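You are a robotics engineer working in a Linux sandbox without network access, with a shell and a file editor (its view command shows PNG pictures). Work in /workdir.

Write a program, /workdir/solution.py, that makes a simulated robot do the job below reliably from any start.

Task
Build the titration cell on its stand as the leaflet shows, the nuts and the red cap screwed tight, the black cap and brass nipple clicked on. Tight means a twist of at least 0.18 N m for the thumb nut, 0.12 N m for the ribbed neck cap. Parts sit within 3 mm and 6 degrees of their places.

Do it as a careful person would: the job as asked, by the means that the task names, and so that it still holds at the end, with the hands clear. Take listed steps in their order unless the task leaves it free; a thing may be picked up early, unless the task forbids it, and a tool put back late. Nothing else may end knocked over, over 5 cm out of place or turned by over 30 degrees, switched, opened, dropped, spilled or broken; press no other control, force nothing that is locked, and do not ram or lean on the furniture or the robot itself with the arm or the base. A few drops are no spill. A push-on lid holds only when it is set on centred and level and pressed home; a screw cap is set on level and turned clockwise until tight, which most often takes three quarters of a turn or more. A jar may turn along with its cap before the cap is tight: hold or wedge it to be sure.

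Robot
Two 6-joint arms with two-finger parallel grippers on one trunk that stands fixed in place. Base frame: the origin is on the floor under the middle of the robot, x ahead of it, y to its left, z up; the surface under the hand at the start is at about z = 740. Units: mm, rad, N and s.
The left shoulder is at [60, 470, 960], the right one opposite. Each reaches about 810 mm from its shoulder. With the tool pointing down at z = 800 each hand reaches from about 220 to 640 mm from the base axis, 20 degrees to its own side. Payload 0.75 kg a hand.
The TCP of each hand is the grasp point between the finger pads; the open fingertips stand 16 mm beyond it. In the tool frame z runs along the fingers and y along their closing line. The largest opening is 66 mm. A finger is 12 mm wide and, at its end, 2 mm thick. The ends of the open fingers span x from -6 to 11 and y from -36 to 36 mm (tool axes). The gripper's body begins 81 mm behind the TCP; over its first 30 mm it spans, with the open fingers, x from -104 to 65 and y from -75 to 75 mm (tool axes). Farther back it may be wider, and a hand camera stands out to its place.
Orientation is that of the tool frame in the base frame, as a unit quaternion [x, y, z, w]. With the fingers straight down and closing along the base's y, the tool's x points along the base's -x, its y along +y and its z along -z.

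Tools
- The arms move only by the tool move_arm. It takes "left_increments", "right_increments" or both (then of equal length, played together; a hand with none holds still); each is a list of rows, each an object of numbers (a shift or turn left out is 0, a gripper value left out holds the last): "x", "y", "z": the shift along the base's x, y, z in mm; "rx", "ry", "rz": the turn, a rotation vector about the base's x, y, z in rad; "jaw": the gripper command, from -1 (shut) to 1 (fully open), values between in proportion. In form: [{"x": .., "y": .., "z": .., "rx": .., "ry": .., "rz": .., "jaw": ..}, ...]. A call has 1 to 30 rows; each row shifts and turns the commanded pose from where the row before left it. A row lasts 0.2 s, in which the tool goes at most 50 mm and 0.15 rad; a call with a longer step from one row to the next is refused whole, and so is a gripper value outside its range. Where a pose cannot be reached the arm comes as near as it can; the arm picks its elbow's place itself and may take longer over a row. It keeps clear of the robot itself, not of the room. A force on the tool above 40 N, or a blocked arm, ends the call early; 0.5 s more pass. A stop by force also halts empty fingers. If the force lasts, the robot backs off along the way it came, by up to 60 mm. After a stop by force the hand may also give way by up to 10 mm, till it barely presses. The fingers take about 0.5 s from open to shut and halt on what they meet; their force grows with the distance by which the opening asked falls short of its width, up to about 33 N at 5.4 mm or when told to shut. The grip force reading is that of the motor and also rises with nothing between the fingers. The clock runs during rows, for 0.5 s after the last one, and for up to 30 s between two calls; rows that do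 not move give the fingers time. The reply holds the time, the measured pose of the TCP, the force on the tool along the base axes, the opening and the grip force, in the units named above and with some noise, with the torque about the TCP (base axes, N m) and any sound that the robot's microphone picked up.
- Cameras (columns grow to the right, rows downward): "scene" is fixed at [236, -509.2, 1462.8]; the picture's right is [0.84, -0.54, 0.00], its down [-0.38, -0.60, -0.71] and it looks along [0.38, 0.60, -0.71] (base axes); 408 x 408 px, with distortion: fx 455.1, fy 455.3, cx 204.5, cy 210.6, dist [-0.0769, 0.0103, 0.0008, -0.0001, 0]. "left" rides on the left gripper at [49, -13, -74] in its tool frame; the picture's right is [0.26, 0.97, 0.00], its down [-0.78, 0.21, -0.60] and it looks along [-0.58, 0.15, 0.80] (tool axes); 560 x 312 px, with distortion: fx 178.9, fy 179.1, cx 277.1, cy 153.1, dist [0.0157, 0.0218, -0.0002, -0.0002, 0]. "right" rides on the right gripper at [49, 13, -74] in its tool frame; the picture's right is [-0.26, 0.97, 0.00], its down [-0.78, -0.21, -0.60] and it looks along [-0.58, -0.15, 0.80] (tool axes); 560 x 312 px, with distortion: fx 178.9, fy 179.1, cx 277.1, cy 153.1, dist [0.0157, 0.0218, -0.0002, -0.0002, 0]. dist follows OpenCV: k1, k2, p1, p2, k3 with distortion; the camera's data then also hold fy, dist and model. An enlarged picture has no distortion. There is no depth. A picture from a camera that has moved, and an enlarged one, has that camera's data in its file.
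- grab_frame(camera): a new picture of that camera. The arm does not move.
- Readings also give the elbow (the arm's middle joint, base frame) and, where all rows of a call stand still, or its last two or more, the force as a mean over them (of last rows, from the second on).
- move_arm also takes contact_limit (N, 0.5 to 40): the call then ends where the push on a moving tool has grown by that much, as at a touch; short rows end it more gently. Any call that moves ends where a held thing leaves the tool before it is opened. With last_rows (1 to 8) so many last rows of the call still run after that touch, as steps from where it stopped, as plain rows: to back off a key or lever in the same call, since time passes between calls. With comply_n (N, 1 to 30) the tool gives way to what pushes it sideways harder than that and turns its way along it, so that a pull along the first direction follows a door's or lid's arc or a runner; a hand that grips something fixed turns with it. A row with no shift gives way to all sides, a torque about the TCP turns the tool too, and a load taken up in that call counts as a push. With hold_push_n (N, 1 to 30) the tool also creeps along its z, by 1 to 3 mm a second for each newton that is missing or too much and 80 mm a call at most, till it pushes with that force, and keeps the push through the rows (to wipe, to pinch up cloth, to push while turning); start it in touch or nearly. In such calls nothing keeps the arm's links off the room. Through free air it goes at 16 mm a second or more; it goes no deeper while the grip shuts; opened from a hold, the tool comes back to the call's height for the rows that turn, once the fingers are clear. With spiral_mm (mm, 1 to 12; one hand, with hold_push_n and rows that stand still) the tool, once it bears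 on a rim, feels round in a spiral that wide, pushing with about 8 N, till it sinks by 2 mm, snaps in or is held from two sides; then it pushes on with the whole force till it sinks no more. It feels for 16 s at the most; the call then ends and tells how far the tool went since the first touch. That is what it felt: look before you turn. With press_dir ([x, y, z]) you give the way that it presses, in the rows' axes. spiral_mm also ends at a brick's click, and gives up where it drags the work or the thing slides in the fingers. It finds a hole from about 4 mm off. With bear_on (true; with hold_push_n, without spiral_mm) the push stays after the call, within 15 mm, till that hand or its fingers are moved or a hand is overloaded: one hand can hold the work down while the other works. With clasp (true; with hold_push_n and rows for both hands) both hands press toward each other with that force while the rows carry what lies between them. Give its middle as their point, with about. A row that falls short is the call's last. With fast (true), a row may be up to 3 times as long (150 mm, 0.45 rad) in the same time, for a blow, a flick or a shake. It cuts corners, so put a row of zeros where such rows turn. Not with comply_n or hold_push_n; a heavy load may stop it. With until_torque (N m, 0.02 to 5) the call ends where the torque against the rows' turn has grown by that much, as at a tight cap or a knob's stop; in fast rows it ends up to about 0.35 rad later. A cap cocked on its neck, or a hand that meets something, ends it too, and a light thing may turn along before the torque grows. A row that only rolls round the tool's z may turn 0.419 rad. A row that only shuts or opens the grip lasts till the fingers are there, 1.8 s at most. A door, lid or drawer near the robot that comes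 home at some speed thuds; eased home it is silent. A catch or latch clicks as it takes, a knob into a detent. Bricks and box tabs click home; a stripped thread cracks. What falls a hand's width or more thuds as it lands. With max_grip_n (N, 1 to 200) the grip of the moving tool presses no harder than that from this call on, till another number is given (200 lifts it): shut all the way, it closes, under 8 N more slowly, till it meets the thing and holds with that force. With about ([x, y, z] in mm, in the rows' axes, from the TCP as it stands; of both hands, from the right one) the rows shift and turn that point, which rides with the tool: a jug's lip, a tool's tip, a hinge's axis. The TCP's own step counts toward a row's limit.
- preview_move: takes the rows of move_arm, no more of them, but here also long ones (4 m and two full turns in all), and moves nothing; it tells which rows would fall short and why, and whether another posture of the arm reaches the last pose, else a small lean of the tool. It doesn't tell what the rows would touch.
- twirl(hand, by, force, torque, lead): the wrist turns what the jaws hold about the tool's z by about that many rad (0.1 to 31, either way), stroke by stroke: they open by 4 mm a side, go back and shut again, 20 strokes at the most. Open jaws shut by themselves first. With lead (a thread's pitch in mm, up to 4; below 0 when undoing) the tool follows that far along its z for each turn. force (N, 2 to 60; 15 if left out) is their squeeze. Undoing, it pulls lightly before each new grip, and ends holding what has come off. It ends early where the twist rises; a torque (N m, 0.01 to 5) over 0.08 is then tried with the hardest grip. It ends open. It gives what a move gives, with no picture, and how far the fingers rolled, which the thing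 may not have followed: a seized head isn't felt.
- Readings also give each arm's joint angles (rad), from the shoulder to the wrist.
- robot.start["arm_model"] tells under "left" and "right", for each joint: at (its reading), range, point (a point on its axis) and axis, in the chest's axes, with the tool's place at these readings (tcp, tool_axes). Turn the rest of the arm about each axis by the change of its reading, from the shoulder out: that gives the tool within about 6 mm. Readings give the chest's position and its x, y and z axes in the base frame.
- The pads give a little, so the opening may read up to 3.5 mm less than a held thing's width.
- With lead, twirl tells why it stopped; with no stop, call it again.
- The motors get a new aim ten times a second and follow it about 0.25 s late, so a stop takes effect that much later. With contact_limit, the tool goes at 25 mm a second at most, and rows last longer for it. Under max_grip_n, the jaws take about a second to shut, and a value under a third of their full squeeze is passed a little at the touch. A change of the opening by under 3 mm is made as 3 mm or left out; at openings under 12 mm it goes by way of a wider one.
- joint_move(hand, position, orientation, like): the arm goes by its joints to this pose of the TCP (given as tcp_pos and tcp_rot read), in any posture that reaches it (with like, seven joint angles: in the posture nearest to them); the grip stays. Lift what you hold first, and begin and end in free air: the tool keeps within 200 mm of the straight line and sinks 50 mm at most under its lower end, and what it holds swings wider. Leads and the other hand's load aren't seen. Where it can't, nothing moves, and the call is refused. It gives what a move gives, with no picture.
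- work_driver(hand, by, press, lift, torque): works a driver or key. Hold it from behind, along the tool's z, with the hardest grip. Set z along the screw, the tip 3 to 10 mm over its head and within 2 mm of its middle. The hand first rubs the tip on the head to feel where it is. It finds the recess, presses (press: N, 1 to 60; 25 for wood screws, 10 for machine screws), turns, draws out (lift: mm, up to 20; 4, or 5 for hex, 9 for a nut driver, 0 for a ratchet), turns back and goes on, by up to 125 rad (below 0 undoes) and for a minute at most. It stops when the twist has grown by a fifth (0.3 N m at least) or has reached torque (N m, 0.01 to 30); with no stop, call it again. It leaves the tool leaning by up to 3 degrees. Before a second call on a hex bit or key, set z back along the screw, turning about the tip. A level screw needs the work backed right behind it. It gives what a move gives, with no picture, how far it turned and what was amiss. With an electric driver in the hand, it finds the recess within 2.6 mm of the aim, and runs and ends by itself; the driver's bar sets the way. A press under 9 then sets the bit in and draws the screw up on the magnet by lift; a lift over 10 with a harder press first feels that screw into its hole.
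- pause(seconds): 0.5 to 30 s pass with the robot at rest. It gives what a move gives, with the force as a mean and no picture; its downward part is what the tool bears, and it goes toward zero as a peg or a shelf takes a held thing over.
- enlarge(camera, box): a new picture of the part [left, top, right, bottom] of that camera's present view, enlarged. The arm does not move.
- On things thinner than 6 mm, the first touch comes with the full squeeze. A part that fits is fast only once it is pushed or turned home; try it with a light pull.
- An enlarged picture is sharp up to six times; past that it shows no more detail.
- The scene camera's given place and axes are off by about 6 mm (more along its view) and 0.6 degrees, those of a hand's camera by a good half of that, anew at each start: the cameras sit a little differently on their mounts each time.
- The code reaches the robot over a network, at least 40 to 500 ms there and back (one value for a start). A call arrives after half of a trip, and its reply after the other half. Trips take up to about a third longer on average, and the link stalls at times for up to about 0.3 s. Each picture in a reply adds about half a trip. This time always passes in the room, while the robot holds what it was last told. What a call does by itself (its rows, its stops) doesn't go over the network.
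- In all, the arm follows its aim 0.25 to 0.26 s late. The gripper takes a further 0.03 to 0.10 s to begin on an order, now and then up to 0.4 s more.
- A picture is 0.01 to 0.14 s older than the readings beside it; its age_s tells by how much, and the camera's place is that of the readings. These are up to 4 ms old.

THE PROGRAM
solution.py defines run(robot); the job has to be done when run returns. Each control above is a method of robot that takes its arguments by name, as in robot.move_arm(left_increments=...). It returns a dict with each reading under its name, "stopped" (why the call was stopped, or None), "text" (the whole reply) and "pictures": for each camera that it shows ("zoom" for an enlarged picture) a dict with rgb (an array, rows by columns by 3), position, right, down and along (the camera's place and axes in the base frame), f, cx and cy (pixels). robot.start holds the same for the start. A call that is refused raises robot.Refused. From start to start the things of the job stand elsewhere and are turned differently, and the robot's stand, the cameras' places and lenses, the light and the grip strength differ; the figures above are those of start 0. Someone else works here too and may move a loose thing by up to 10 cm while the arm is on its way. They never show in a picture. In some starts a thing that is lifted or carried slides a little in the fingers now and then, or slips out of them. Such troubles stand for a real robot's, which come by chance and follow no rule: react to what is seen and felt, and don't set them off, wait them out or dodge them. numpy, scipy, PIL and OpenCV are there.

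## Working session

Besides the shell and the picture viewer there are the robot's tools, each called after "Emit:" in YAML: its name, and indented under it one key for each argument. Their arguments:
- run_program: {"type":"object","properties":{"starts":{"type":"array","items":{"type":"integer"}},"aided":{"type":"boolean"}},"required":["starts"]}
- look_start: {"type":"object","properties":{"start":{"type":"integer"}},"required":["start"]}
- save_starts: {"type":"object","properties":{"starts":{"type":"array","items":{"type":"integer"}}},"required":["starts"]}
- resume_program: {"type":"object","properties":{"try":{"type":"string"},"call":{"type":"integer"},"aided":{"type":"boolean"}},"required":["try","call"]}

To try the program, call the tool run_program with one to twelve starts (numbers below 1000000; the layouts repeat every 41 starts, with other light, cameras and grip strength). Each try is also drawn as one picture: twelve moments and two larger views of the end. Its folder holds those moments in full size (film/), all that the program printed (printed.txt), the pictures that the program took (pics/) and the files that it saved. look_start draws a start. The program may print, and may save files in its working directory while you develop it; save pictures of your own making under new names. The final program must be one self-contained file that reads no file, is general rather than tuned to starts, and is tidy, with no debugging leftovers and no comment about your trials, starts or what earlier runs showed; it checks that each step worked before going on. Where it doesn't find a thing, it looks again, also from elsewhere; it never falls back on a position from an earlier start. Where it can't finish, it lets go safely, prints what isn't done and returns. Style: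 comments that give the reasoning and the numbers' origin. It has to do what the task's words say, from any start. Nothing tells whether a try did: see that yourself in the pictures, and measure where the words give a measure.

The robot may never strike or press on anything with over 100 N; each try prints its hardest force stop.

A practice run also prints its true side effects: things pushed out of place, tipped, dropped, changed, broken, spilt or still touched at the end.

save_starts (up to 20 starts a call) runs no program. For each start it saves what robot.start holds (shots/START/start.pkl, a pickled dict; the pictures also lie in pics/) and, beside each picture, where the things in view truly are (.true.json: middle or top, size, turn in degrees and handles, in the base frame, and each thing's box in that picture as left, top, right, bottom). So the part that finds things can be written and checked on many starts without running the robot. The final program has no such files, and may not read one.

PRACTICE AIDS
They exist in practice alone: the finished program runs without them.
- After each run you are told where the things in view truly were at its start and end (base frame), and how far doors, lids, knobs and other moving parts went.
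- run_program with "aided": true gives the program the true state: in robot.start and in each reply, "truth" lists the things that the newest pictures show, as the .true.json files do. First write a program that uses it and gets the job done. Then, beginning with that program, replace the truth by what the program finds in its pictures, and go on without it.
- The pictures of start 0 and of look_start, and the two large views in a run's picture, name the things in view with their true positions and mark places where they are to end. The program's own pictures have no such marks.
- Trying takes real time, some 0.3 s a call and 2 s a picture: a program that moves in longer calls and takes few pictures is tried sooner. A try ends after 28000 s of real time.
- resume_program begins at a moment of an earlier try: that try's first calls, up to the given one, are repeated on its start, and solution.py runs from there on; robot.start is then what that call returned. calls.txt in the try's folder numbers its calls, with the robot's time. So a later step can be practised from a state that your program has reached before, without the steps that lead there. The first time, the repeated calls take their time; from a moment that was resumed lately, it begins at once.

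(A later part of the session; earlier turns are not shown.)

```bash
cd /workdir && awk '$3!="move_arm" || 0' runs/100_start1004/calls.txt | head -0; sed -n 309,620p runs/100_start1004/calls.txt | awk '{printf "%s:%s:%s ", $1,$2,substr($4,1,4)} END{print ""}' | fold -w 200; ls runs/100_start1004/film; ls runs/100_start1004/pics | grep -v json | awk -F_ '{print $1"_"substr($2,1,1)}' | tr '\n' ' ' | fold -w 200 | head -12
```

```text
309:515.1:move 310:515.2:enla 311:516.6:move 312:516.7:enla 313:517.7:move 314:518.7:move 315:519.5:move 316:520.4:move 317:521.6:move 318:523.4:move 319:524.8:move 320:526.0:move 321:527.6:move 322:5
33.6:move 323:533.7:enla 324:534.1:enla 325:535.4:move 326:536.2:move 327:537.1:move 328:538.0:move 329:538.8:move 330:539.6:move 331:540.4:move 332:541.2:move 333:542.5:move 334:544.1:move 335:544.2:
enla 336:544.8:enla 337:551.3:move 338:556.4:move 339:556.5:enla 340:557.9:move 341:558.0:enla 342:559.2:move 343:560.3:move 344:561.1:move 345:561.9:move 346:563.0:move 347:564.2:move 348:565.8:move 
349:571.0:move 350:572.6:move 351:578.2:move 352:578.3:enla 353:578.7:enla 354:579.8:move 355:580.6:move 356:581.4:move 357:582.2:move 358:583.0:move 359:584.1:move 360:585.1:move 361:586.5:move 362:5
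86.6:enla 363:587.0:enla 364:588.1:move 365:588.9:move 366:589.7:move 367:590.5:move 368:591.3:move 369:592.1:move 370:593.5:move 371:594.4:move 372:595.1:move 373:596.2:move 374:597.2:move 375:599.0:
move 376:599.1:enla 377:599.7:enla 378:606.5:move 379:611.6:move 380:613.2:move 381:613.4:enla 382:614.7:move 383:614.8:enla 384:616.0:move 385:616.9:move 386:617.7:move 387:618.5:move 388:619.3:move 
389:620.5:move 390:622.1:move 391:626.9:move 392:628.5:move 393:633.1:move 394:633.2:enla 395:633.5:enla 396:634.6:move 397:635.4:move 398:636.2:move 399:637.0:move 400:637.8:move 401:638.6:move 402:6
39.4:move 403:640.2:move 404:641.4:move 405:643.3:move 406:643.4:enla 407:643.6:enla 408:648.3:move 409:655.0:move 410:655.1:enla 411:656.5:move 412:657.5:move 413:658.7:move 414:659.6:move 415:660.4:
move 416:661.2:move 417:662.0:move 418:663.2:move 419:666.6:move 420:667.8:move 421:671.3:move 422:671.4:enla 423:672.8:move 424:677.0:move 425:678.2:move 426:681.6:move 427:681.8:enla 428:683.2:move 
429:687.8:move 430:689.0:move 431:692.4:move 432:692.5:enla 433:693.9:move 434:697.3:move 435:698.5:move 436:701.9:move 437:702.0:enla 438:703.5:move 439:708.9:move 440:709.9:move 441:713.3:move 442:7
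13.4:enla 443:714.8:move 444:723.0:move 445:729.7:move 446:733.9:move 447:735.1:move 448:738.5:move 449:738.6:enla 450:740.1:move 451:750.4:move 452:757.0:move 453:761.2:move 454:762.4:move 455:765.9:
move 456:766.0:enla 457:767.4:move 458:770.7:move 459:771.5:join 460:772.3:move 461:773.1:move 462:773.9:move 463:774.7:move 464:775.5:move 465:776.4:move 466:777.1:move 467:778.0:move 468:778.8:move 
469:779.6:move 470:780.4:move 471:781.2:move 472:782.0:move 473:782.8:move 474:783.6:move 475:784.8:move 476:786.0:move 477:786.1:enla 478:788.1:move 479:788.3:enla 480:791.3:move 481:798.0:move 482:7
98.1:enla 483:799.4:move 484:799.5:enla 485:800.6:move 486:801.4:move 487:802.2:move 488:803.0:move 489:804.0:move 490:805.3:move 491:806.9:move 492:811.7:move 493:813.5:move 494:818.1:move 495:818.3:
enla 496:818.6:enla 497:819.6:move 498:820.4:move 499:821.2:move 500:822.0:move 501:823.0:move 502:824.4:move 503:824.5:enla 504:824.9:enla 505:825.9:move 506:826.8:move 507:827.8:move 508:828.6:move 
509:829.4:move 510:830.4:move 511:831.2:move 512:832.1:move 513:833.4:move 514:835.2:move 515:835.3:enla 516:835.6:enla 517:837.1:move 518:841.5:move 519:846.8:move 520:846.9:enla 521:848.4:move 522:8
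49.5:move 523:850.3:move 524:851.1:move 525:851.9:move 526:852.7:move 527:853.9:move 528:857.4:move 529:858.6:move 530:862.1:move 531:862.2:enla 532:863.7:move 533:864.9:move 534:865.8:move 535:866.6:
move 536:867.4:move 537:868.2:move 538:869.0:move 539:870.2:move 540:874.0:move 541:875.2:move 542:878.8:move 543:878.9:enla 544:880.7:move 545:881.7:move 546:882.5:move 547:883.3:move 548:884.1:move 
549:885.0:move 550:886.2:move 551:889.7:move 552:890.9:move 553:894.3:move 554:894.4:enla 555:896.0:move 556:897.2:move 557:898.2:move 558:899.0:move 559:899.9:move 560:900.7:move 561:901.9:move 562:9
05.3:move 563:906.5:move 564:910.0:move 565:910.1:enla 566:911.8:move 567:913.0:move 568:913.8:move 569:914.8:move 570:915.6:move 571:916.5:move 572:917.3:move 573:918.1:move 574:919.3:move 575:922.7:
move 576:923.9:move 577:927.3:move 578:927.4:enla 579:929.0:move 580:929.9:move 581:930.7:move 582:931.5:move 583:932.3:move 584:933.1:move 585:933.9:move 586:934.7:move 587:935.9:move 588:939.3:move 
589:940.5:move 590:944.0:move 591:944.2:enla 592:945.8:move 593:946.8:move 594:947.8:move 595:948.6:move 596:949.4:move 597:950.2:move 598:951.5:move 599:959.7:move 600:966.3:move 601:970.5:move 602:9
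71.7:move 603:975.2:move 604:975.4:enla 605:976.8:move 606:986.2:move 607:992.8:move 608:997.0:move 609:998.3:move 610:1001.9:move 611:1002.0:enla 612:1003.7:move 613:1004.7:move 614:1005.7:move 615:1
006.6:move 616:1007.4:move 617:1008.6:move 618:1012.1:move 619:1012.9:join 620:1013.7:move 
00_0s.png
01_64s.png
02_105s.png
03_188s.png
04_292s.png
05_419s.png
06_648s.png
07_847s.png
08_1050s.png
09_1294s.png
10_1511s.png
11_1778s.png
000_l 000_r 000_s 006_z 008_z 011_z 015_z 018_z 020_z 023_z 025_z 029_z 032_z 035_z 038_z 040_z 043_z 045_z 049_z 052_z 054_z 057_z 059_z 061_z 064_z 066_z 068_z 071_z 075_z 077_z 079_z 082_z 084_z 08
6_z 089_z 092_z 096_z 098_z 1008_z 1009_z 1029_z 1030_z 1034_z 1036_z 1047_z 1048_z 1056_z 1057_z 1065_z 1066_z 1075_z 1076_z 1083_z 1084_z 1092_z 1093_z 1102_z 1103_z 1111_z 1112_z 1124_z 1125_z 1128
_z 1146_z 1149_z 1151_z 1161_z 1162_z 116_z 1173_z 1174_z 1177_z 1179_z 1189_z 1190_z 119_z 1206_z 1207_z 1211_z 1213_z 1224_z 1225_z 122_z 1237_z 1238_z 124_z 137_z 138_z 158_z 159_z 163_z 166_z 177_
z 178_z 199_z 200_z 205_z 207_z 220_z 221_z 236_z 237_z 246_z 248_z 258_z 268_z 270_z 272_z 284_z 285_z 309_z 313_z 315_z 325_z 326_z 345_z 346_z 349_z 351_z 363_z 364_z 376_z 377_z 380_z 382_z 394_z 
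395_z 404_z 405_z 418_z 419_z 424_z 426_z 437_z 438_z 449_z 450_z 454_z 466_z 471_z 477_z 482_z 487_z 495_z 503_z 524_z 526_z 529_z 531_z 543_z 544_z 551_z 552_z 563_z 564_z 569_z 580_z 592_z 604_z 61
5_z 628_z 642_z 655_z 663_z 688_z 690_z 693_z 695_z 708_z 709_z 718_z 719_z 732_z 733_z 736_z 738_z 750_z 751_z 762_z 763_z 767_z 779_z 784_z 802_z 804_z 809_z 811_z 822_z 823_z 837_z 838_z 843_z 845_
z 860_z 861_z 876_z 877_z 881_z 883_z 894_z 895_z 911_z 912_z 916_z 918_z 932_z 933_z 954_z 955_z 959_z 961_z 973_z 974_z 990_z 991_z 995_z 997_z 
```

```bash
cd /workdir && cat src/82_fasten.py
```

```text
# ----------------------------------------------------------------------------
# Fastening: screwing tight and pressing home.
# ----------------------------------------------------------------------------

class Fitter(Hands):
    STROKE = 2.7      # the last joint turns to 3.05 rad either way

    def upright(self, arm, seat):
        """The pose of a hand that stands on the seat's axis, at the start of a
        stroke, with its tips 7.5 mm over the seat: clear of it, and on the
        part both before and after its way down the thread."""
        p = seat.pose()[0] + (7.5 + 16) * EZ
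        q = arm.solve(p, tool(bearing(p - arm.shoulder), 0))
        if q is None:
            raise Trouble("the %s hand cannot stand over the thread" % arm.side)
        return arm.pose(np.r_[q[:5], -arm.sign * self.STROKE])

    def centre(self, arm, goal):
        """A hand that is some mm off the axis swings the part round in a circle, and the stand walks."""
        for _ in range(3):
            if norm((arm.pose()[0] - goal[0]) * [1, 1, 0.4]) > 2.3:
                self.steer(arm, raised(goal, 20), 6)
                self.reach(arm, goal, 1.5)
                arm.relax()
                self.log("  centred", arm.pose()[0] - goal[0])

    def twist(self, arm, torque):
        """Turns on in small steps. True once the mean of three readings, whose noise is
        0.03 N m, shows the torque; False if the stroke ends or the grip slips first."""
        def felt(by):
            return arm.roll(arm.sign * arm.aim[5] + by, 0.1)[arm.side + "_torque"][2]

        reading, gap = felt(0), arm.gap
        while not (reading > torque - 0.03 and np.mean([reading, felt(0), felt(0)]) >= torque):
            self.log("   twist", reading, arm.force, arm.gap)
            if arm.sign * arm.aim[5] > self.STROKE + 0.15 or arm.gap < gap - 2:
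                return False
            reading = felt(0.05)
        self.log("   twist", reading, arm.force, arm.gap)
        return True

    def stroke(self, arm, thing, height, torque):
        """Grips a part that stands so high on its thread, and turns it on. True if it is tight."""
        arm.jaw(0)
        if abs(arm.gap - thing.grip.width) > 3:
            return False
        # A stop comes 0.35 s late, so the last two turns go slowly: at 0.07 rad
        # to a row the cap, which firms by 1.5 N m per rad, gains 0.18 N m meanwhile.
        snug = arm.roll(self.STROKE, 0.4 if height > 2.5 else 0.07, until_torque=0.1)["stopped"]
        self.log("  snug", arm.gap, arm.sign * arm.q[5], bool(snug))
        return bool(snug) and self.twist(arm, torque)

    def screw_on(self, thing, seat, torque):
        """Sets a part on the start of its thread and turns it until it is tight."""
        if not self.place(thing, seat, seat.entry - 2.5):
            return False
        arm, stand = self.arms[self.effort(seat.pose()[0] + 25 * EZ, 0).argmin()], self.named["stand"]
        wide, tight = thing.grip.width + 12, False
        self.park(arm.other)
        self.go(arm, arm.solve(*raised(self.upright(arm, seat), 36)), jaw=wide)
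        # A nut takes about seven strokes and the cap three.
        for _ in range(14):
            stand.loosen([2, 2, 0, 0, 0, 0.015])
            thing.loosen([0, 0, 1.5, 0, 0, 0])
            if not self.see(arm.camera, thing, seat.base):
                raise Hitch("it is not where it was")
            goal, height = self.upright(arm, seat), thing.p[2] - seat.at[2]
            self.log("stroke", height, arm.pose()[0] - goal[0], arm.force, stand.p)
            if tight and height < 2.5:
                break
            self.centre(arm, goal)
            if tight:
                # Stiff while still high, it sits cocked; a stroke backward lets it drop level.
                arm.roll(self.STROKE, 0.4)
                arm.jaw(0)
                arm.roll(-self.STROKE, 0.2)
            tight = not tight and self.stroke(arm, thing, height, torque)
            self.log("  turned", arm.gap, arm.sign * arm.q[5], tight)
            arm.jaw(wide)
            arm.roll(-self.STROKE, 0.4)
        self.rise(arm, 35)
        return tight and self.seated(thing, seat, [arm.camera], 2.5)

    def press(self, thing, grip):
        """Presses on a part with shut fingertips, as pads that only hold it by its
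        sides slide before it snaps. Returns the arm."""
        _, arm, hand = max(((ease - 8 * tilt, arm, hand) for arm in self.arms for tilt in self.TILTS[:4]
                            for ease, hand in self.grasps(arm, thing, grip, tilt, 35)), key=lambda way: way[0])
        self.park(arm.other)
        self.go(arm, arm.solve(*raised(compose(thing.pose(), hand), 30)), jaw=16)
        thing.loosen([0.5, 0.5, 0, 0, 0, 0])
        self.expect(arm.camera, thing)
        goal = compose(thing.pose(), hand)
        self.sink(arm, goal, (16, 10, 6, 2.5), 1.2)
        arm.jaw(0)
        self.steer(arm, goal, learn=0)
        # The task gives 6 to 30 N for a push fit; the robot stops at 40. The
        # joints' friction takes up to half of the force that is asked for.
        for force in range(2, 62, 4):
            if arm.snapped or arm.force[2] > 33 or arm.bear(arm.solve(*goal), force)["stopped"]:
                break
            self.log("   bear", force, arm.pose()[0] - goal[0], arm.force, arm.gap)
        arm.relax()
        arm.jaw(16)
        self.rise(arm, 30)
        return arm

    def click_on(self, thing, seat, grip):
        """Sets a part on its pin and presses it until it is heard to snap. Its catch
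        takes anywhere in the last 2 mm, so the height alone does not tell."""
        if not any(arm.snapped for arm in self.arms):
            if not self.place(thing, seat, 4.0, 3.0):
                return False
        if not any(arm.snapped for arm in self.arms):
            self.seated(thing, seat, [self.press(thing, grip).camera], 4.0)
        return any(arm.snapped for arm in self.arms)
```

```bash
cd /workdir && cat src/80_skills.py
```

```text
# ----------------------------------------------------------------------------
# Planning: which hand takes a part, how, and by way of which place.
# ----------------------------------------------------------------------------

def on_bench(kind, place, R, keyed=False):
    """Seats on the bench top. A round thing on its side gets two, as a hand may have it by either half."""
    at = np.r_[place[:2] - R[:2] @ kind.skin.mean(0), TABLE - (kind.skin @ R[2]).min()]
    return [Seat(None, at, 4, R @ rz(half), keyed) for half in (0, np.pi)[:1 + (lean(R) > 0.3)]]


def squared(kind, hand):
    """The same hold on a round thing, but with its y along the fingers' closing line."""
    return hand if kind.keyed else compose((np.zeros(3), rz(np.pi / 2 - bearing(hand[1][:, 1]))), hand)


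def overhang(grip, R):
    """How far the fingers travel along their own line, in and out, at a ring or a wide thing
    that does not stand level. Moving straight up or down, one would catch its upper half."""
    return 25 if (grip.wall or grip.width > 40) and abs(R[2, 2]) < 0.94 else 0


# A way to bring a thing to a seat; `hand` is the hand's pose in the thing's axes. Its ease is 12 at best.
Way = collections.namedtuple("Way", "ease arm grip hand seat")
NO_WAY = Way(-25.0, None, None, None, None)


class Planner(Finder):
    TILTS = np.array([0, 10, 20, 28, 35, 41, 46, 51, 57]) * DEG
    SWINGS = np.array([0, 12, -12, 25, -25, 40, -40, 55, -55, 75, -75]) * DEG

    def ease(self, room, pose, gap, rise):
        """How good a place for the hand, and the way up from it, is: clearance up to 6 mm,
        less strain. The fingers' model is on the stout side and may just graze something."""
        postures, spare = [room.arm.solve(*raised(pose, height)) for height in (0, rise / 2, rise)], 6.0
        strain = max(map(room.arm.strain, postures))
        for q in postures:
            if strain == np.inf or (spare := room.left(q, gap, spare)) < -0.3:
                return -np.inf
        return min(spare, 8 * spare - 7) - strain

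    def grasps(self, arm, thing, grip, tilt, rise):
        """Ways to take a thing at this tilt, the easiest first: their ease, and the hand."""
        room, pose = Room(self, arm, skip=[] if thing.kind.keyed else [thing], alone=True), thing.pose()
        ahead, axis, ways = bearing(thing.point(*grip.at, 0) - arm.shoulder), pose[1][:, 2], []
        turns = [(ahead + swung, tilt, 0) for swung in self.SWINGS]
        if abs(axis[2]) < 0.94:
            # What lies or leans is taken across its axis; a wide thing also from aslant, by 0.6 rad.
            turns = itertools.product((bearing(axis), bearing(-axis)), {tilt, -tilt},
                                      (0, 0.6, -0.6) if thing.kind.radius > 30 else (0,))
        floor = pose[0][2] + (thing.kind.skin @ pose[1][2]).min()
        for azimuth, slant, clock in turns:
            R = turn(clock * axis) @ tool(azimuth, slant)
            for place in grip.places(pose[1].T @ R):
                # The fingertips stay 1.2 mm over what the thing rests on.
                p = thing.point(*place)
                p += R[:, 2] * max(floor + 1.2 + 5 * norm(R[:2, 2]) - (p + R @ [3.5, 0, 16])[2], 0) / R[2, 2]
                ease = self.ease(room, (p, R), grip.width + 10, rise)
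                ways.append((ease - 0.5 * abs(wrap(azimuth - ahead)) - abs(clock), compose(inverse(pose), (p, R))))
        return sorted(ways, key=lambda way: -way[0])

    def setting(self, thing, seat, hold=None):
        """The ease of the best turn of a thing in its seat, and that turn, for an
        arm, a grip and a hand's pose: those given, or those that now hold it."""
        arm, grip, hand = hold or thing.hold()
        room = Room(self, arm, skip=[thing], alone=True, berth=0 if seat.base else 12)
        pose, hand = seat.pose(), squared(thing.kind, hand)
        ahead = bearing(pose[0] - arm.shoulder) - bearing(pose[1] @ hand[1][:, 1]) + np.pi / 2
        swings = [wrap(-ahead)] if seat.keyed else self.SWINGS if seat.base else np.arange(-165, 170, 15) * DEG
        # On the bench, or if the grip has come out low, the fingertips may land first, by up to 4 mm.
        hover = 4 if thing.parent is arm or not seat.base else 0
        poses = {swung: raised(compose(seat.pose(ahead + swung), hand), hover) for swung in swings}
        return max((self.ease(room, pose, grip.width + seat.play, seat.entry + 25) - 0.5 * abs(swung),
                    ahead + swung) for swung, pose in poses.items())

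    def plan(self, thing, seats):
        """The way that suits both the taking and the setting best."""
        kind, best = thing.kind, NO_WAY
        if thing.parent in self.arms:
            holds = [(6.0, *thing.hold())]
        else:
            # A wide thing, held off its middle, turns in a tilted grip more readily.
            holds = [(ease - (8 if kind.radius > 30 else 2) * tilt, arm, grip, hand)
                     for arm, grip, tilt in itertools.product(self.arms, kind.grips, self.TILTS) for ease, hand in
                     self.grasps(arm, thing, grip, tilt, 30 - kind.foot)[:None if kind.keyed else 4]]
        for (ease, *hold), seat in itertools.product(sorted(holds, key=lambda hold: -hold[0]), seats):
            if ease + 6 > best.ease:
                way = Way(ease + self.setting(thing, seat, hold)[0], *hold, seat)
                best = max(best, way, key=lambda way: way.ease)
        return best

    def effort(self, p, tilt):
        """For each arm, the strain of a hand at this point."""
        return np.array([min(arm.strain(arm.solve(p, tool(bearing(p - arm.shoulder), tilt))), 100)
                         for arm in self.arms])

    def free_places(self, thing, ends, avoid=()):
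        """Places on the bench with some 45 mm of room round the thing, the best first: two
        for each choice of the hands that take it from, or bring it to, the ends."""
        bodies, room = [t.body() for t in self.things if t is not thing] + list(avoid), thing.body().size + 45
        grid = np.array([[x, y, TABLE + 5] for x in range(290, 600, 20) for y in range(-280, 480, 20)])
        free = np.array([min(body.clearance(p[None], room) for body in bodies) - room for p in grid])
        here = np.array([self.effort(p + 20 * EZ, 0) for p in grid])
        there = [np.min([self.effort(end + 30 * EZ, tilt) + 6 * tilt for tilt in self.TILTS], 0) for end in ends]
        places = []
        for hands in itertools.product((0, 1), repeat=len(ends)):
            worth = free - 0.02 * norm(grid - ends[0]) - 2 * sum(here[:, i] + e[i] for i, e in zip(hands, there))
            for handicap in (0, 10):
                places.append((worth.max() - handicap, grid[worth.argmax()]))
                worth[norm(grid - places[-1][1]) < 50] = -np.inf
        return [p for worth, p in sorted(places, key=lambda place: -place[0]) if worth > -100]

    def detour(self, thing, seats):
        """The best two ways, to a place on the bench and on from there to one of the seats."""
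        kind, now, best = thing.kind, (thing.parent, thing.p, thing.R), (NO_WAY, NO_WAY)
        turns = [(rz(heading * DEG) @ rest, lean(rest) > 1) for rest in kind.rests() if lean(rest) < 2.2
                 for heading in range(0, 360, 30 if lean(rest) > 1 else 360)]
        for place in self.free_places(thing, [thing.pose()[0], seats[0].pose()[0]]):
            for R, keyed in turns:
                first = self.plan(thing, on_bench(kind, place, R, keyed))
                if first.arm:
                    # Supposing it lay there:
                    spin = self.setting(thing, first.seat, (first.arm, first.grip, first.hand))[1]
                    thing.parent, (thing.p, thing.R) = None, first.seat.pose(spin)
                    best = max(best, (first, self.plan(thing, seats)), key=lambda ways: sum(w.ease for w in ways))
                    thing.parent, thing.p, thing.R = now
            if min(way.ease for way in best) > -2:
                break
        return best


# ----------------------------------------------------------------------------
# Handling: taking a part, and setting it into its seat.
# ----------------------------------------------------------------------------

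class Hands(Planner):
    # How far a thing may have slid between the pads: along them, and turning about the closing line.
    SLIDE = np.array([2.5, 0.1, 3.5, 0.005, 0.03, 0.005])
    # A part that bears on a rim seems to sink by up to 3 mm, as it and the hand give way. Deeper, it is within.
    WITHIN = 3.5

    def steer(self, arm, goal, step=4.0, **options):
        """Straight to the goal. Returns by how much the hand has missed it."""
        path = arm.line(arm.pose(), goal, step)
        if path is None:
            raise Hitch("the %s hand cannot reach its goal" % arm.side)
        arm.follow(path, **options)
        return arm.pose()[0] - goal[0]

    def sink(self, arm, goal, heights, within):
        """Steps down through these heights over the goal. A joint that turns back
        crosses its friction and misses by some mm, so a hand that is not within
        so many mm sideways rises and comes down anew."""
        for _ in range(4):
            for height in heights:
                miss = self.steer(arm, raised(goal, height), 6)
                self.log("   sink %.1f" % height, miss, arm.force)
            if norm(miss[:2]) < within:
                break
            within, heights = 1.2 * within, heights[-1] + np.array([14, 7, 3, 0])

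    def reach(self, arm, goal, within):
        """Sinks onto the goal; the last 3 mm go by halves, as the joints move in jerks."""
        self.sink(arm, goal, (12, 7, 3), within)
        for share in (0.35, 0, 0, 0):
            high = arm.pose()[0][2] - goal[0][2]
            if high > 0.8:
                self.steer(arm, raised(goal, share * high))

    def rise(self, arm, height):
        self.steer(arm, raised(arm.pose(), height), 6, learn=0.3)

    def see(self, camera, thing, *others, least=0.4):
        return self.fit(camera.shoot(thing.body().corners, 10), thing, *others, least=least)

    def expect(self, camera, thing):
        if not self.see(camera, thing):
            raise Hitch("it is not where it was")

    def grasp(self, arm, thing, grip, hand):
        """Brings the fingers down round the thing and shuts them."""
        self.park(arm.other)
        rise, run_in = min(max(thing.kind.top - grip.band[0] + 25, 40), 60), overhang(grip, thing.pose()[1])
        hand = backed(hand, run_in)
        while rise > 25 and arm.solve(*raised(compose(thing.pose(), hand), rise)) is None:
            rise -= 8
        self.go(arm, arm.solve(*raised(compose(thing.pose(), hand), rise)), jaw=grip.width + 10)
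        # A light tray or rack slides a little whenever a part is taken from it.
        root = thing.supports()[-1]
        root.loosen([2, 2, 0, 0, 0, 0.02 * root.kind.keyed])
        self.expect(arm.camera, thing)
        self.steer(arm, raised(compose(thing.pose(), hand), 20), 8)
        self.expect(arm.camera, thing)
        goal = compose(thing.pose(), hand)
        self.reach(arm, goal, 2.5)
        if run_in:
            self.steer(arm, backed(goal, -run_in))
        arm.jaw(0)
        self.log("grasped", thing.name, arm.gap, grip.width, arm.pose()[0] - goal[0], arm.force)
        if not max(grip.width - 4.5, 0.5) < arm.gap < grip.width + 3:
            arm.jaw(grip.width + 10)
            raise Hitch("the fingers missed it")
        arm.held = arm.gap

    def take(self, thing, way):
        """Lifts a thing clear of a pocket, a hole or its seat, and of low things near it."""
        arm, grip, kind = way.arm, way.grip, thing.kind
        if thing.parent is arm:
            return
        lift = 28 - kind.foot if lean(thing.pose()[1]) < 1 else 28
        if thing.parent is way.seat.base:
            lift = max(lift, way.seat.entry + 12)
        self.grasp(arm, thing, grip, way.hand)
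        thing.grip = grip
        thing.hand_to(arm, [1, 0.3, 1, 0.015, 0.03, 0.015])
        # The pads have drawn it to the middle between them, and square to them.
        local = np.r_[grip.at, grip.band[0] + 4]
        held, R = thing.p + thing.R @ local, swing(thing.R[:, 2], unit(thing.R[:, 2] * [1, 0, 1])) @ thing.R
        held[1] = np.sign(held[1]) * grip.wall
        thing.p, thing.R = inverse(squared(kind, inverse((held - R @ local, R))))
        self.rise(arm, lift)
        self.log("lifted", arm.gap, arm.force)

    def refit(self, arm, thing):
        """Seeks a held thing that has turned between the pads. True if it is found."""
        pads = np.array([3.5, 0, 11])
        guesses = [(arm, pads + ry(a) @ (thing.p - pads), ry(a) @ thing.R) for a in np.arange(-90, 91, 10) * DEG]
        view = arm.camera.shoot(arm.point(*pads)[None], thing.body().size + 20)
        found = self.try_out(view, thing, guesses, [3.5, 0.3, 4.5, 0.01, 0.08, 0.01])
        if not found:
            thing.put(*guesses[len(guesses) // 2], self.SLIDE)
        return found

    def hand_for(self, thing, seat, spin, height):
        """The hand's pose that has the held thing so high over its seat."""
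        return compose(raised(seat.pose(spin), height), inverse((thing.p, thing.R)))

    def measure(self, arm, thing, seat, spread):
        """Fits the seat's parts and the held thing in both hands' cameras."""
        chain = seat.base.supports()
        chain[-1].loosen([0.4, 0.4, 0, 0, 0, 0.004])
        thing.loosen(spread)
        around = np.array([thing.point(0, 0, thing.kind.foot - 8), thing.point(0, 0, min(thing.kind.top, 20))])
        seat_seen = thing_seen = False
        for camera in (arm.other.camera, arm.camera):
            view = camera.shoot(around, thing.kind.radius + 20)
            placed = self.fit(view, *chain, judged=len(chain))
            seat_seen |= placed
            # Without the seat, an error of the other arm would be laid on the thing.
            thing_seen |= (placed or camera is arm.camera) and self.fit(view, thing)
        if not (seat_seen and thing_seen):
            raise Hitch("it has slid in the fingers" if seat_seen else "its seat is not where it was")

    def line_up(self, arm, thing, seat):
        """Holds the thing just over its seat, measured from two sides. Returns its turn."""
        spin = self.setting(thing, seat)[1]
        self.park(arm.other)
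        self.go(arm, arm.solve(*self.hand_for(thing, seat, spin, seat.entry + 16)))
        mouth = seat.pose()[0] + (seat.entry + thing.kind.foot + 8) * EZ
        seated = arm.bodies(arm.solve(*self.hand_for(thing, seat, spin, 0)))
        self.vantage(arm.other, mouth, [thing.body(), seat.base.body()], thing.kind.radius + 22,
                     [mouth - arm.camera.pose()[0]], seated)
        self.measure(arm, thing, seat, self.SLIDE)
        return spin

    def lower(self, arm, thing, seat, spin, aside, press):
        """Feels its way down. Returns how high over its seat the thing stays."""
        def goal(height):
            p, R = self.hand_for(thing, seat, spin, height)
            return p + aside, R

        self.sink(arm, goal(seat.entry), (10, 6.5, 3.5), 2.0)
        free, height = arm.force[2], seat.entry + 3.5
        above = thing.pose()[0][2] - seat.pose()[0][2]
        while True:
            careful = above > seat.entry - 6 or above < 7
            height = min(height, above) - 2.0 if careful else max(above - 16, 4)
            self.steer(arm, goal(height), learn=0)
            above = thing.pose()[0][2] - seat.pose()[0][2]
            self.log("   lower %.1f %.1f" % (height, above), arm.pose()[0] - goal(height)[0], arm.force)
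            limit = 4.0 if above > seat.entry - self.WITHIN else press
            if arm.force[2] - free > limit or height < above - 2 - limit or above < -4:
                return above

    def insert(self, arm, thing, seat, spin, press):
        """Lowers the thing into its seat; where it lands on the rim, it rises, is
        measured anew and is tried a little to another side."""
        for attempt in range(14):
            # The tries go round by the golden angle, so that none is like an earlier one. Every
            # other one starts nearer to the hand, as a tilted hand yields outward when it touches.
            aside = 0.7 * (attempt > 1) * rz(2.4 * attempt)[:, 0] - attempt % 2 * arm.pose()[1][:, 2] * [2, 2, 0]
            above = self.lower(arm, thing, seat, spin, aside, press)
            if above < seat.entry - self.WITHIN:
                return above
            self.steer(arm, self.hand_for(thing, seat, spin, seat.entry + 13), learn=0.3)
            self.measure(arm, thing, seat, [0.5, 0.1, 1, 0.02, 0.03, 0.005])
        raise Hitch("it does not go into its place")

    def release(self, arm, thing, seat, spin, above=0.0):
        arm.jaw(thing.grip.width + seat.play)
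        thing.put(seat.base, seat.at + above * EZ, rz(spin) @ seat.R, [0.5, 0.5, 0.5, 0.01, 0.01, 0.01])
        if run_out := overhang(thing.grip, seat.R):
            self.steer(arm, backed(arm.pose(), run_out))
        self.rise(arm, min(thing.kind.top - thing.grip.band[0] + 20, 40))

    def shift(self, thing, way):
        """Brings a thing to a seat on the bench."""
        arm, seat = way.arm, way.seat
        self.take(thing, way)
        spin = self.setting(thing, seat)[1]
        self.go(arm, arm.solve(*self.hand_for(thing, seat, spin, 25)))
        thing.loosen(self.SLIDE)
        self.see(arm.camera, thing)
        self.lower(arm, thing, seat, spin, np.zeros(3), 3.0)
        arm.relax()
        self.release(arm, thing, seat, spin)
        thing.put(None, thing.p, thing.R, lying_spread(thing.kind, thing.R))
        self.expect(arm.camera, thing)

    def put_down(self, thing, avoid=()):
        """Brings a thing to a free place on the bench. Where the hand cannot turn it
        to any side that it rests on, it is let go leaning on its foot."""
        places = self.free_places(thing, [thing.pose()[0]], avoid)
        for R in thing.kind.rests() + [ry(angle) for angle in (1.2, 0.8, 0.4, 0)]:
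            way = self.plan(thing, [seat for place in places for seat in on_bench(thing.kind, place, R)])
            if way.arm:
                return self.shift(thing, way)
        raise Trouble("no hand can set the %s down" % thing.name)

    def fetch(self, thing, seats):
        """Takes a thing so that it can be set into one of the seats, if need be
        after setting it down elsewhere or on another side. Returns the way."""
        for _ in range(8):
            way = self.plan(thing, seats)
            first, second = self.detour(thing, seats) if way.ease < -5 else (NO_WAY, NO_WAY)
            self.log("plan", thing.name, *[(round(w.ease), w.arm.side, round(lean(-w.hand[1]) / DEG)) for w in (way, first, second) if w.arm])
            if way.arm and min(first.ease, second.ease) < way.ease + 3:
                # Once it is in the hand, the plan is made anew for the hold as it has come out.
                if thing.parent is way.arm:
                    return way
                self.take(thing, way)
            elif first.arm:
                self.shift(thing, first)
            else:
                break
        raise Trouble("no hand can bring the %s to its place" % thing.name)

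    def seated(self, thing, seat, cameras=(), within=1.5):
        """True if a thing sits level in its seat, no more than so many mm too high,
        as the cameras measure it or, with none given, as it was last seen."""
        if thing.parent is not seat.base:
            return False
        if cameras:
            thing.loosen([1, 1, 2, 0.04, 0.04, 0])
            # Seen along its axis, a cocked part looks as if it were seated; so all have to agree.
            if not all(self.see(camera, thing, *seat.base.supports()[:2], least=0.48) for camera in cameras):
                raise Hitch("it is not in its place")
        off = thing.p - seat.at
        self.log("SEATED", thing.name, off, lean(thing.R) / DEG)
        if off[2] < -1 - within:
            raise Hitch("its seat is bare")      # what was taken for it is the rim that should bear it
        if norm(off[:2]) > 2.5 or off[2] > within or lean(thing.R) > 5 * DEG:
            return False
        # It bears on its seat, unless a thread or a catch holds it up.
        thing.put(seat.base, thing.p - (within <= 1.5) * off[2] * EZ,
                  rz(bearing(thing.R[:, 0])), [0.3, 0.3, 0.15, 0.001, 0.001, 0.005 * thing.kind.keyed])
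        return True

    def place(self, thing, seat, within=1.5, press=5.0):
        """Sets a thing into its seat, unless it is there. True if it then sits well."""
        if self.seated(thing, seat, (), within):
            return True
        arm = self.fetch(thing, [seat]).arm
        spin = self.line_up(arm, thing, seat)
        self.save(thing.name + " over")
        above = self.insert(arm, thing, seat, spin, press)
        self.release(arm, thing, seat, spin, np.clip(above, 0, within) if within > 1.5 else 0)
        return self.seated(thing, seat, [arm.other.camera, arm.camera], within)
```

Emit:
resume_program:
  try: "100_start1004"
  call: 337
  aided: true

```text
start 1004: the program ran to its end; ended at 552 s after 1 calls; force stops 0; side effects: none; picture: runs/102_start1004/film.png
truly, at the start (base frame, mm): cell stand middle [463.0, 87.0, 813.0], turned -66.0 degrees; cell cup middle [619.0, 177.0, 777.0], turned -116.0 degrees; cell gasket middle [426.0, 238.0, 745.0], turned -90.0 degrees; cell head middle [431.0, 405.0, 754.0], turned -102.0 degrees; spacer middle [546.0, -122.0, 784.0], turned -116.0 degrees; spacer middle [522.0, -171.0, 784.0], turned -116.0 degrees; small stir bar middle [498.0, -220.0, 756.0], turned -116.0 degrees; joint sleeve middle [497.0, -97.0, 754.0], turned -116.0 degrees; joint sleeve middle [473.0, -147.0, 754.0], turned -116.0 degrees; joint sleeve middle [448.0, -196.0, 754.0], turned -116.0 degrees; septum plug middle [424.0, -245.0, 751.0], turned -116.0 degrees; generator electrode middle [659.0, -161.0, 806.0], turned -98.0 degrees; indicator electrode middle [644.0, -260.0, 810.0], turned -98.0 degrees; gas inlet middle [666.0, -111.0, 807.0], turned -98.0 degrees; bead tube middle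 [652.0, -210.0, 848.0], turned -98.0 degrees; vent stopper middle [473.0, -270.0, 754.0], turned -116.0 degrees
truly, at the end (base frame, mm): cell stand middle [388.0, 5.0, 813.0], turned -61.0 degrees; cell cup middle [389.0, 4.0, 817.0], turned -149.0 degrees; cell gasket middle [389.0, 4.0, 854.0], turned -139.0 degrees; cell head middle [431.0, 405.0, 754.0], turned -102.0 degrees; spacer middle [361.0, 52.0, 820.0], turned -92.0 degrees; spacer middle [416.0, -43.0, 820.0], turned -98.0 degrees; small stir bar middle [389.0, 4.0, 788.0], turned 19.0 degrees; joint sleeve middle [496.0, -97.0, 754.0], turned -116.0 degrees; joint sleeve middle [472.0, -147.0, 754.0], turned -116.0 degrees; joint sleeve middle [448.0, -196.0, 754.0], turned -116.0 degrees; septum plug middle [424.0, -245.0, 751.0], turned -116.0 degrees; generator electrode middle [659.0, -161.0, 806.0], turned -98.0 degrees; indicator electrode middle [644.0, -260.0, 810.0], turned -98.0 degrees; gas inlet middle [666.0, -111.0, 807.0], turned -98.0 degrees; bead tube middle [652.0, -210.0, 848.0], turned -98.0 degrees; vent stopper middle [473.0, -269.0, 754.0], turned -116.0 degrees
{'name': 'cell stand'}
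{'name': 'cell cup'}
{'name': 'cell gasket'}
{'name': 'cell head'}
{'name': 'small stir bar'}
--
{'name': 'cell stand'}
{'name': 'cell cup'}
{'name': 'cell gasket'}
{'name': 'cell head'}
{'name': 'small stir bar'}
--
```

Emit:
resume_program:
  try: "100_start1004"
  call: 408
  aided: true

```text
start 1004: the program ran to its end; ended at 649 s after 1 calls; force stops 0; side effects: none; picture: runs/103_start1004/film.png
truly, at the start (base frame, mm): cell stand middle [463.0, 87.0, 813.0], turned -66.0 degrees; cell cup middle [619.0, 177.0, 777.0], turned -116.0 degrees; cell gasket middle [426.0, 238.0, 745.0], turned -90.0 degrees; cell head middle [431.0, 405.0, 754.0], turned -102.0 degrees; spacer middle [546.0, -122.0, 784.0], turned -116.0 degrees; spacer middle [522.0, -171.0, 784.0], turned -116.0 degrees; small stir bar middle [498.0, -220.0, 756.0], turned -116.0 degrees; joint sleeve middle [497.0, -97.0, 754.0], turned -116.0 degrees; joint sleeve middle [473.0, -147.0, 754.0], turned -116.0 degrees; joint sleeve middle [448.0, -196.0, 754.0], turned -116.0 degrees; septum plug middle [424.0, -245.0, 751.0], turned -116.0 degrees; generator electrode middle [659.0, -161.0, 806.0], turned -98.0 degrees; indicator electrode middle [644.0, -260.0, 810.0], turned -98.0 degrees; gas inlet middle [666.0, -111.0, 807.0], turned -98.0 degrees; bead tube middle [652.0, -210.0, 848.0], turned -98.0 degrees; vent stopper middle [473.0, -270.0, 754.0], turned -116.0 degrees
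truly, at the end (base frame, mm): cell stand middle [388.0, 5.0, 813.0], turned -61.0 degrees; cell cup middle [389.0, 4.0, 817.0], turned -149.0 degrees; cell gasket middle [389.0, 4.0, 854.0], turned -139.0 degrees; cell head middle [389.0, 4.0, 873.0], turned -61.0 degrees; spacer middle [361.0, 52.0, 820.0], turned -92.0 degrees; spacer middle [416.0, -43.0, 820.0], turned -98.0 degrees; small stir bar middle [389.0, 4.0, 788.0], turned 19.0 degrees; joint sleeve middle [496.0, -97.0, 754.0], turned -116.0 degrees; joint sleeve middle [472.0, -147.0, 754.0], turned -116.0 degrees; joint sleeve middle [448.0, -196.0, 754.0], turned -116.0 degrees; septum plug middle [424.0, -245.0, 751.0], turned -116.0 degrees; generator electrode middle [659.0, -161.0, 806.0], turned -98.0 degrees; indicator electrode middle [644.0, -260.0, 810.0], turned -98.0 degrees; gas inlet middle [666.0, -111.0, 807.0], turned -98.0 degrees; bead tube middle [652.0, -210.0, 848.0], turned -98.0 degrees; vent stopper middle [473.0, -269.0, 754.0], turned -116.0 degrees
{'name': 'cell stand'}
{'name': 'cell cup'}
{'name': 'cell gasket'}
{'name': 'cell head'}
{'name': 'small stir bar'}
--
{'name': 'cell stand'}
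{'name': 'cell cup'}
{'name': 'cell gasket'}
{'name': 'cell head'}
{'name': 'small stir bar'}
--
```

Emit:
resume_program:
  try: "100_start1004"
  call: 478
  aided: true

```text
start 1004: the program ran to its end; ended at 788 s after 1 calls; force stops 0; side effects: none; picture: runs/104_start1004/film.png
truly, at the start (base frame, mm): cell stand middle [463.0, 87.0, 813.0], turned -66.0 degrees; cell cup middle [619.0, 177.0, 777.0], turned -116.0 degrees; cell gasket middle [426.0, 238.0, 745.0], turned -90.0 degrees; cell head middle [431.0, 405.0, 754.0], turned -102.0 degrees; spacer middle [546.0, -122.0, 784.0], turned -116.0 degrees; spacer middle [522.0, -171.0, 784.0], turned -116.0 degrees; small stir bar middle [498.0, -220.0, 756.0], turned -116.0 degrees; joint sleeve middle [497.0, -97.0, 754.0], turned -116.0 degrees; joint sleeve middle [473.0, -147.0, 754.0], turned -116.0 degrees; joint sleeve middle [448.0, -196.0, 754.0], turned -116.0 degrees; septum plug middle [424.0, -245.0, 751.0], turned -116.0 degrees; generator electrode middle [659.0, -161.0, 806.0], turned -98.0 degrees; indicator electrode middle [644.0, -260.0, 810.0], turned -98.0 degrees; gas inlet middle [666.0, -111.0, 807.0], turned -98.0 degrees; bead tube middle [652.0, -210.0, 848.0], turned -98.0 degrees; vent stopper middle [473.0, -270.0, 754.0], turned -116.0 degrees
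truly, at the end (base frame, mm): cell stand middle [388.0, 5.0, 813.0], turned -60.0 degrees; cell cup middle [389.0, 4.0, 817.0], turned -149.0 degrees; cell gasket middle [388.0, 4.0, 854.0], turned -139.0 degrees; cell head middle [389.0, 4.0, 873.0], turned -61.0 degrees; spacer middle [361.0, 52.0, 820.0], turned -92.0 degrees; spacer middle [416.0, -43.0, 820.0], turned -98.0 degrees; joint sleeve middle [496.0, -97.0, 754.0], turned -116.0 degrees; joint sleeve middle [472.0, -147.0, 754.0], turned -116.0 degrees; joint sleeve middle [448.0, -196.0, 754.0], turned -116.0 degrees; septum plug middle [424.0, -245.0, 751.0], turned -116.0 degrees; generator electrode middle [659.0, -161.0, 806.0], turned -98.0 degrees; indicator electrode middle [644.0, -260.0, 810.0], turned -98.0 degrees; gas inlet middle [666.0, -111.0, 807.0], turned -98.0 degrees; bead tube middle [652.0, -210.0, 848.0], turned -98.0 degrees; vent stopper middle [473.0, -269.0, 754.0], turned -116.0 degrees; thumb nut middle [646.0, 259.0, 748.0], turned -64.0 degrees
{'name': 'cell stand'}
{'name': 'cell cup'}
{'name': 'cell gasket'}
{'name': 'cell head'}
{'name': 'small stir bar'}
--
{'name': 'cell stand'}
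{'name': 'cell cup'}
{'name': 'cell gasket'}
{'name': 'cell head'}
{'name': 'small stir bar'}
--
```

```bash
cd /workdir && python3 - <<'E'
import cv2,numpy as np,json
d='runs/100_start1004/pics/'
T=[]
for n in (313,315,325,326,345,346,349,351,363,364,376,377):
    im=cv2.imread(d+'%d_zoom.png'%n); im=cv2.resize(im,(520,290),interpolation=cv2.INTER_AREA); cv2.putText(im,str(n),(4,18),0,.6,(0,0,255),2); T.append(im)
cv2.imwrite('/tmp/m.png',np.vstack([np.hstack(T[i:i+3]) for i in range(0,12,3)]))
E
sed -n 270,312p runs/100_start1004/calls.txt | awk '{printf "%s:%s:%s ", $1,$2,substr($4,1,4)} END{print ""}' | fold -w 200
```

```text
270:455.7:move 271:461.4:move 272:461.5:enla 273:465.6:move 274:467.8:move 275:467.9:enla 276:469.3:move 277:469.4:enla 278:470.5:move 279:471.3:move 280:472.1:move 281:472.9:move 282:474.1:move 283:4
75.9:move 284:479.5:move 285:481.8:move 286:487.6:move 287:487.7:enla 288:488.1:enla 289:489.2:move 290:490.0:move 291:490.8:move 292:492.1:move 293:493.1:move 294:494.1:move 295:494.9:move 296:495.7:
move 297:496.5:move 298:497.3:move 299:498.1:move 300:499.0:move 301:499.8:move 302:500.6:move 303:501.4:move 304:502.6:move 305:504.3:move 306:504.4:enla 307:504.9:enla 308:512.5:move 309:515.1:move 
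310:515.2:enla 311:516.6:move 312:516.7:enla 
```

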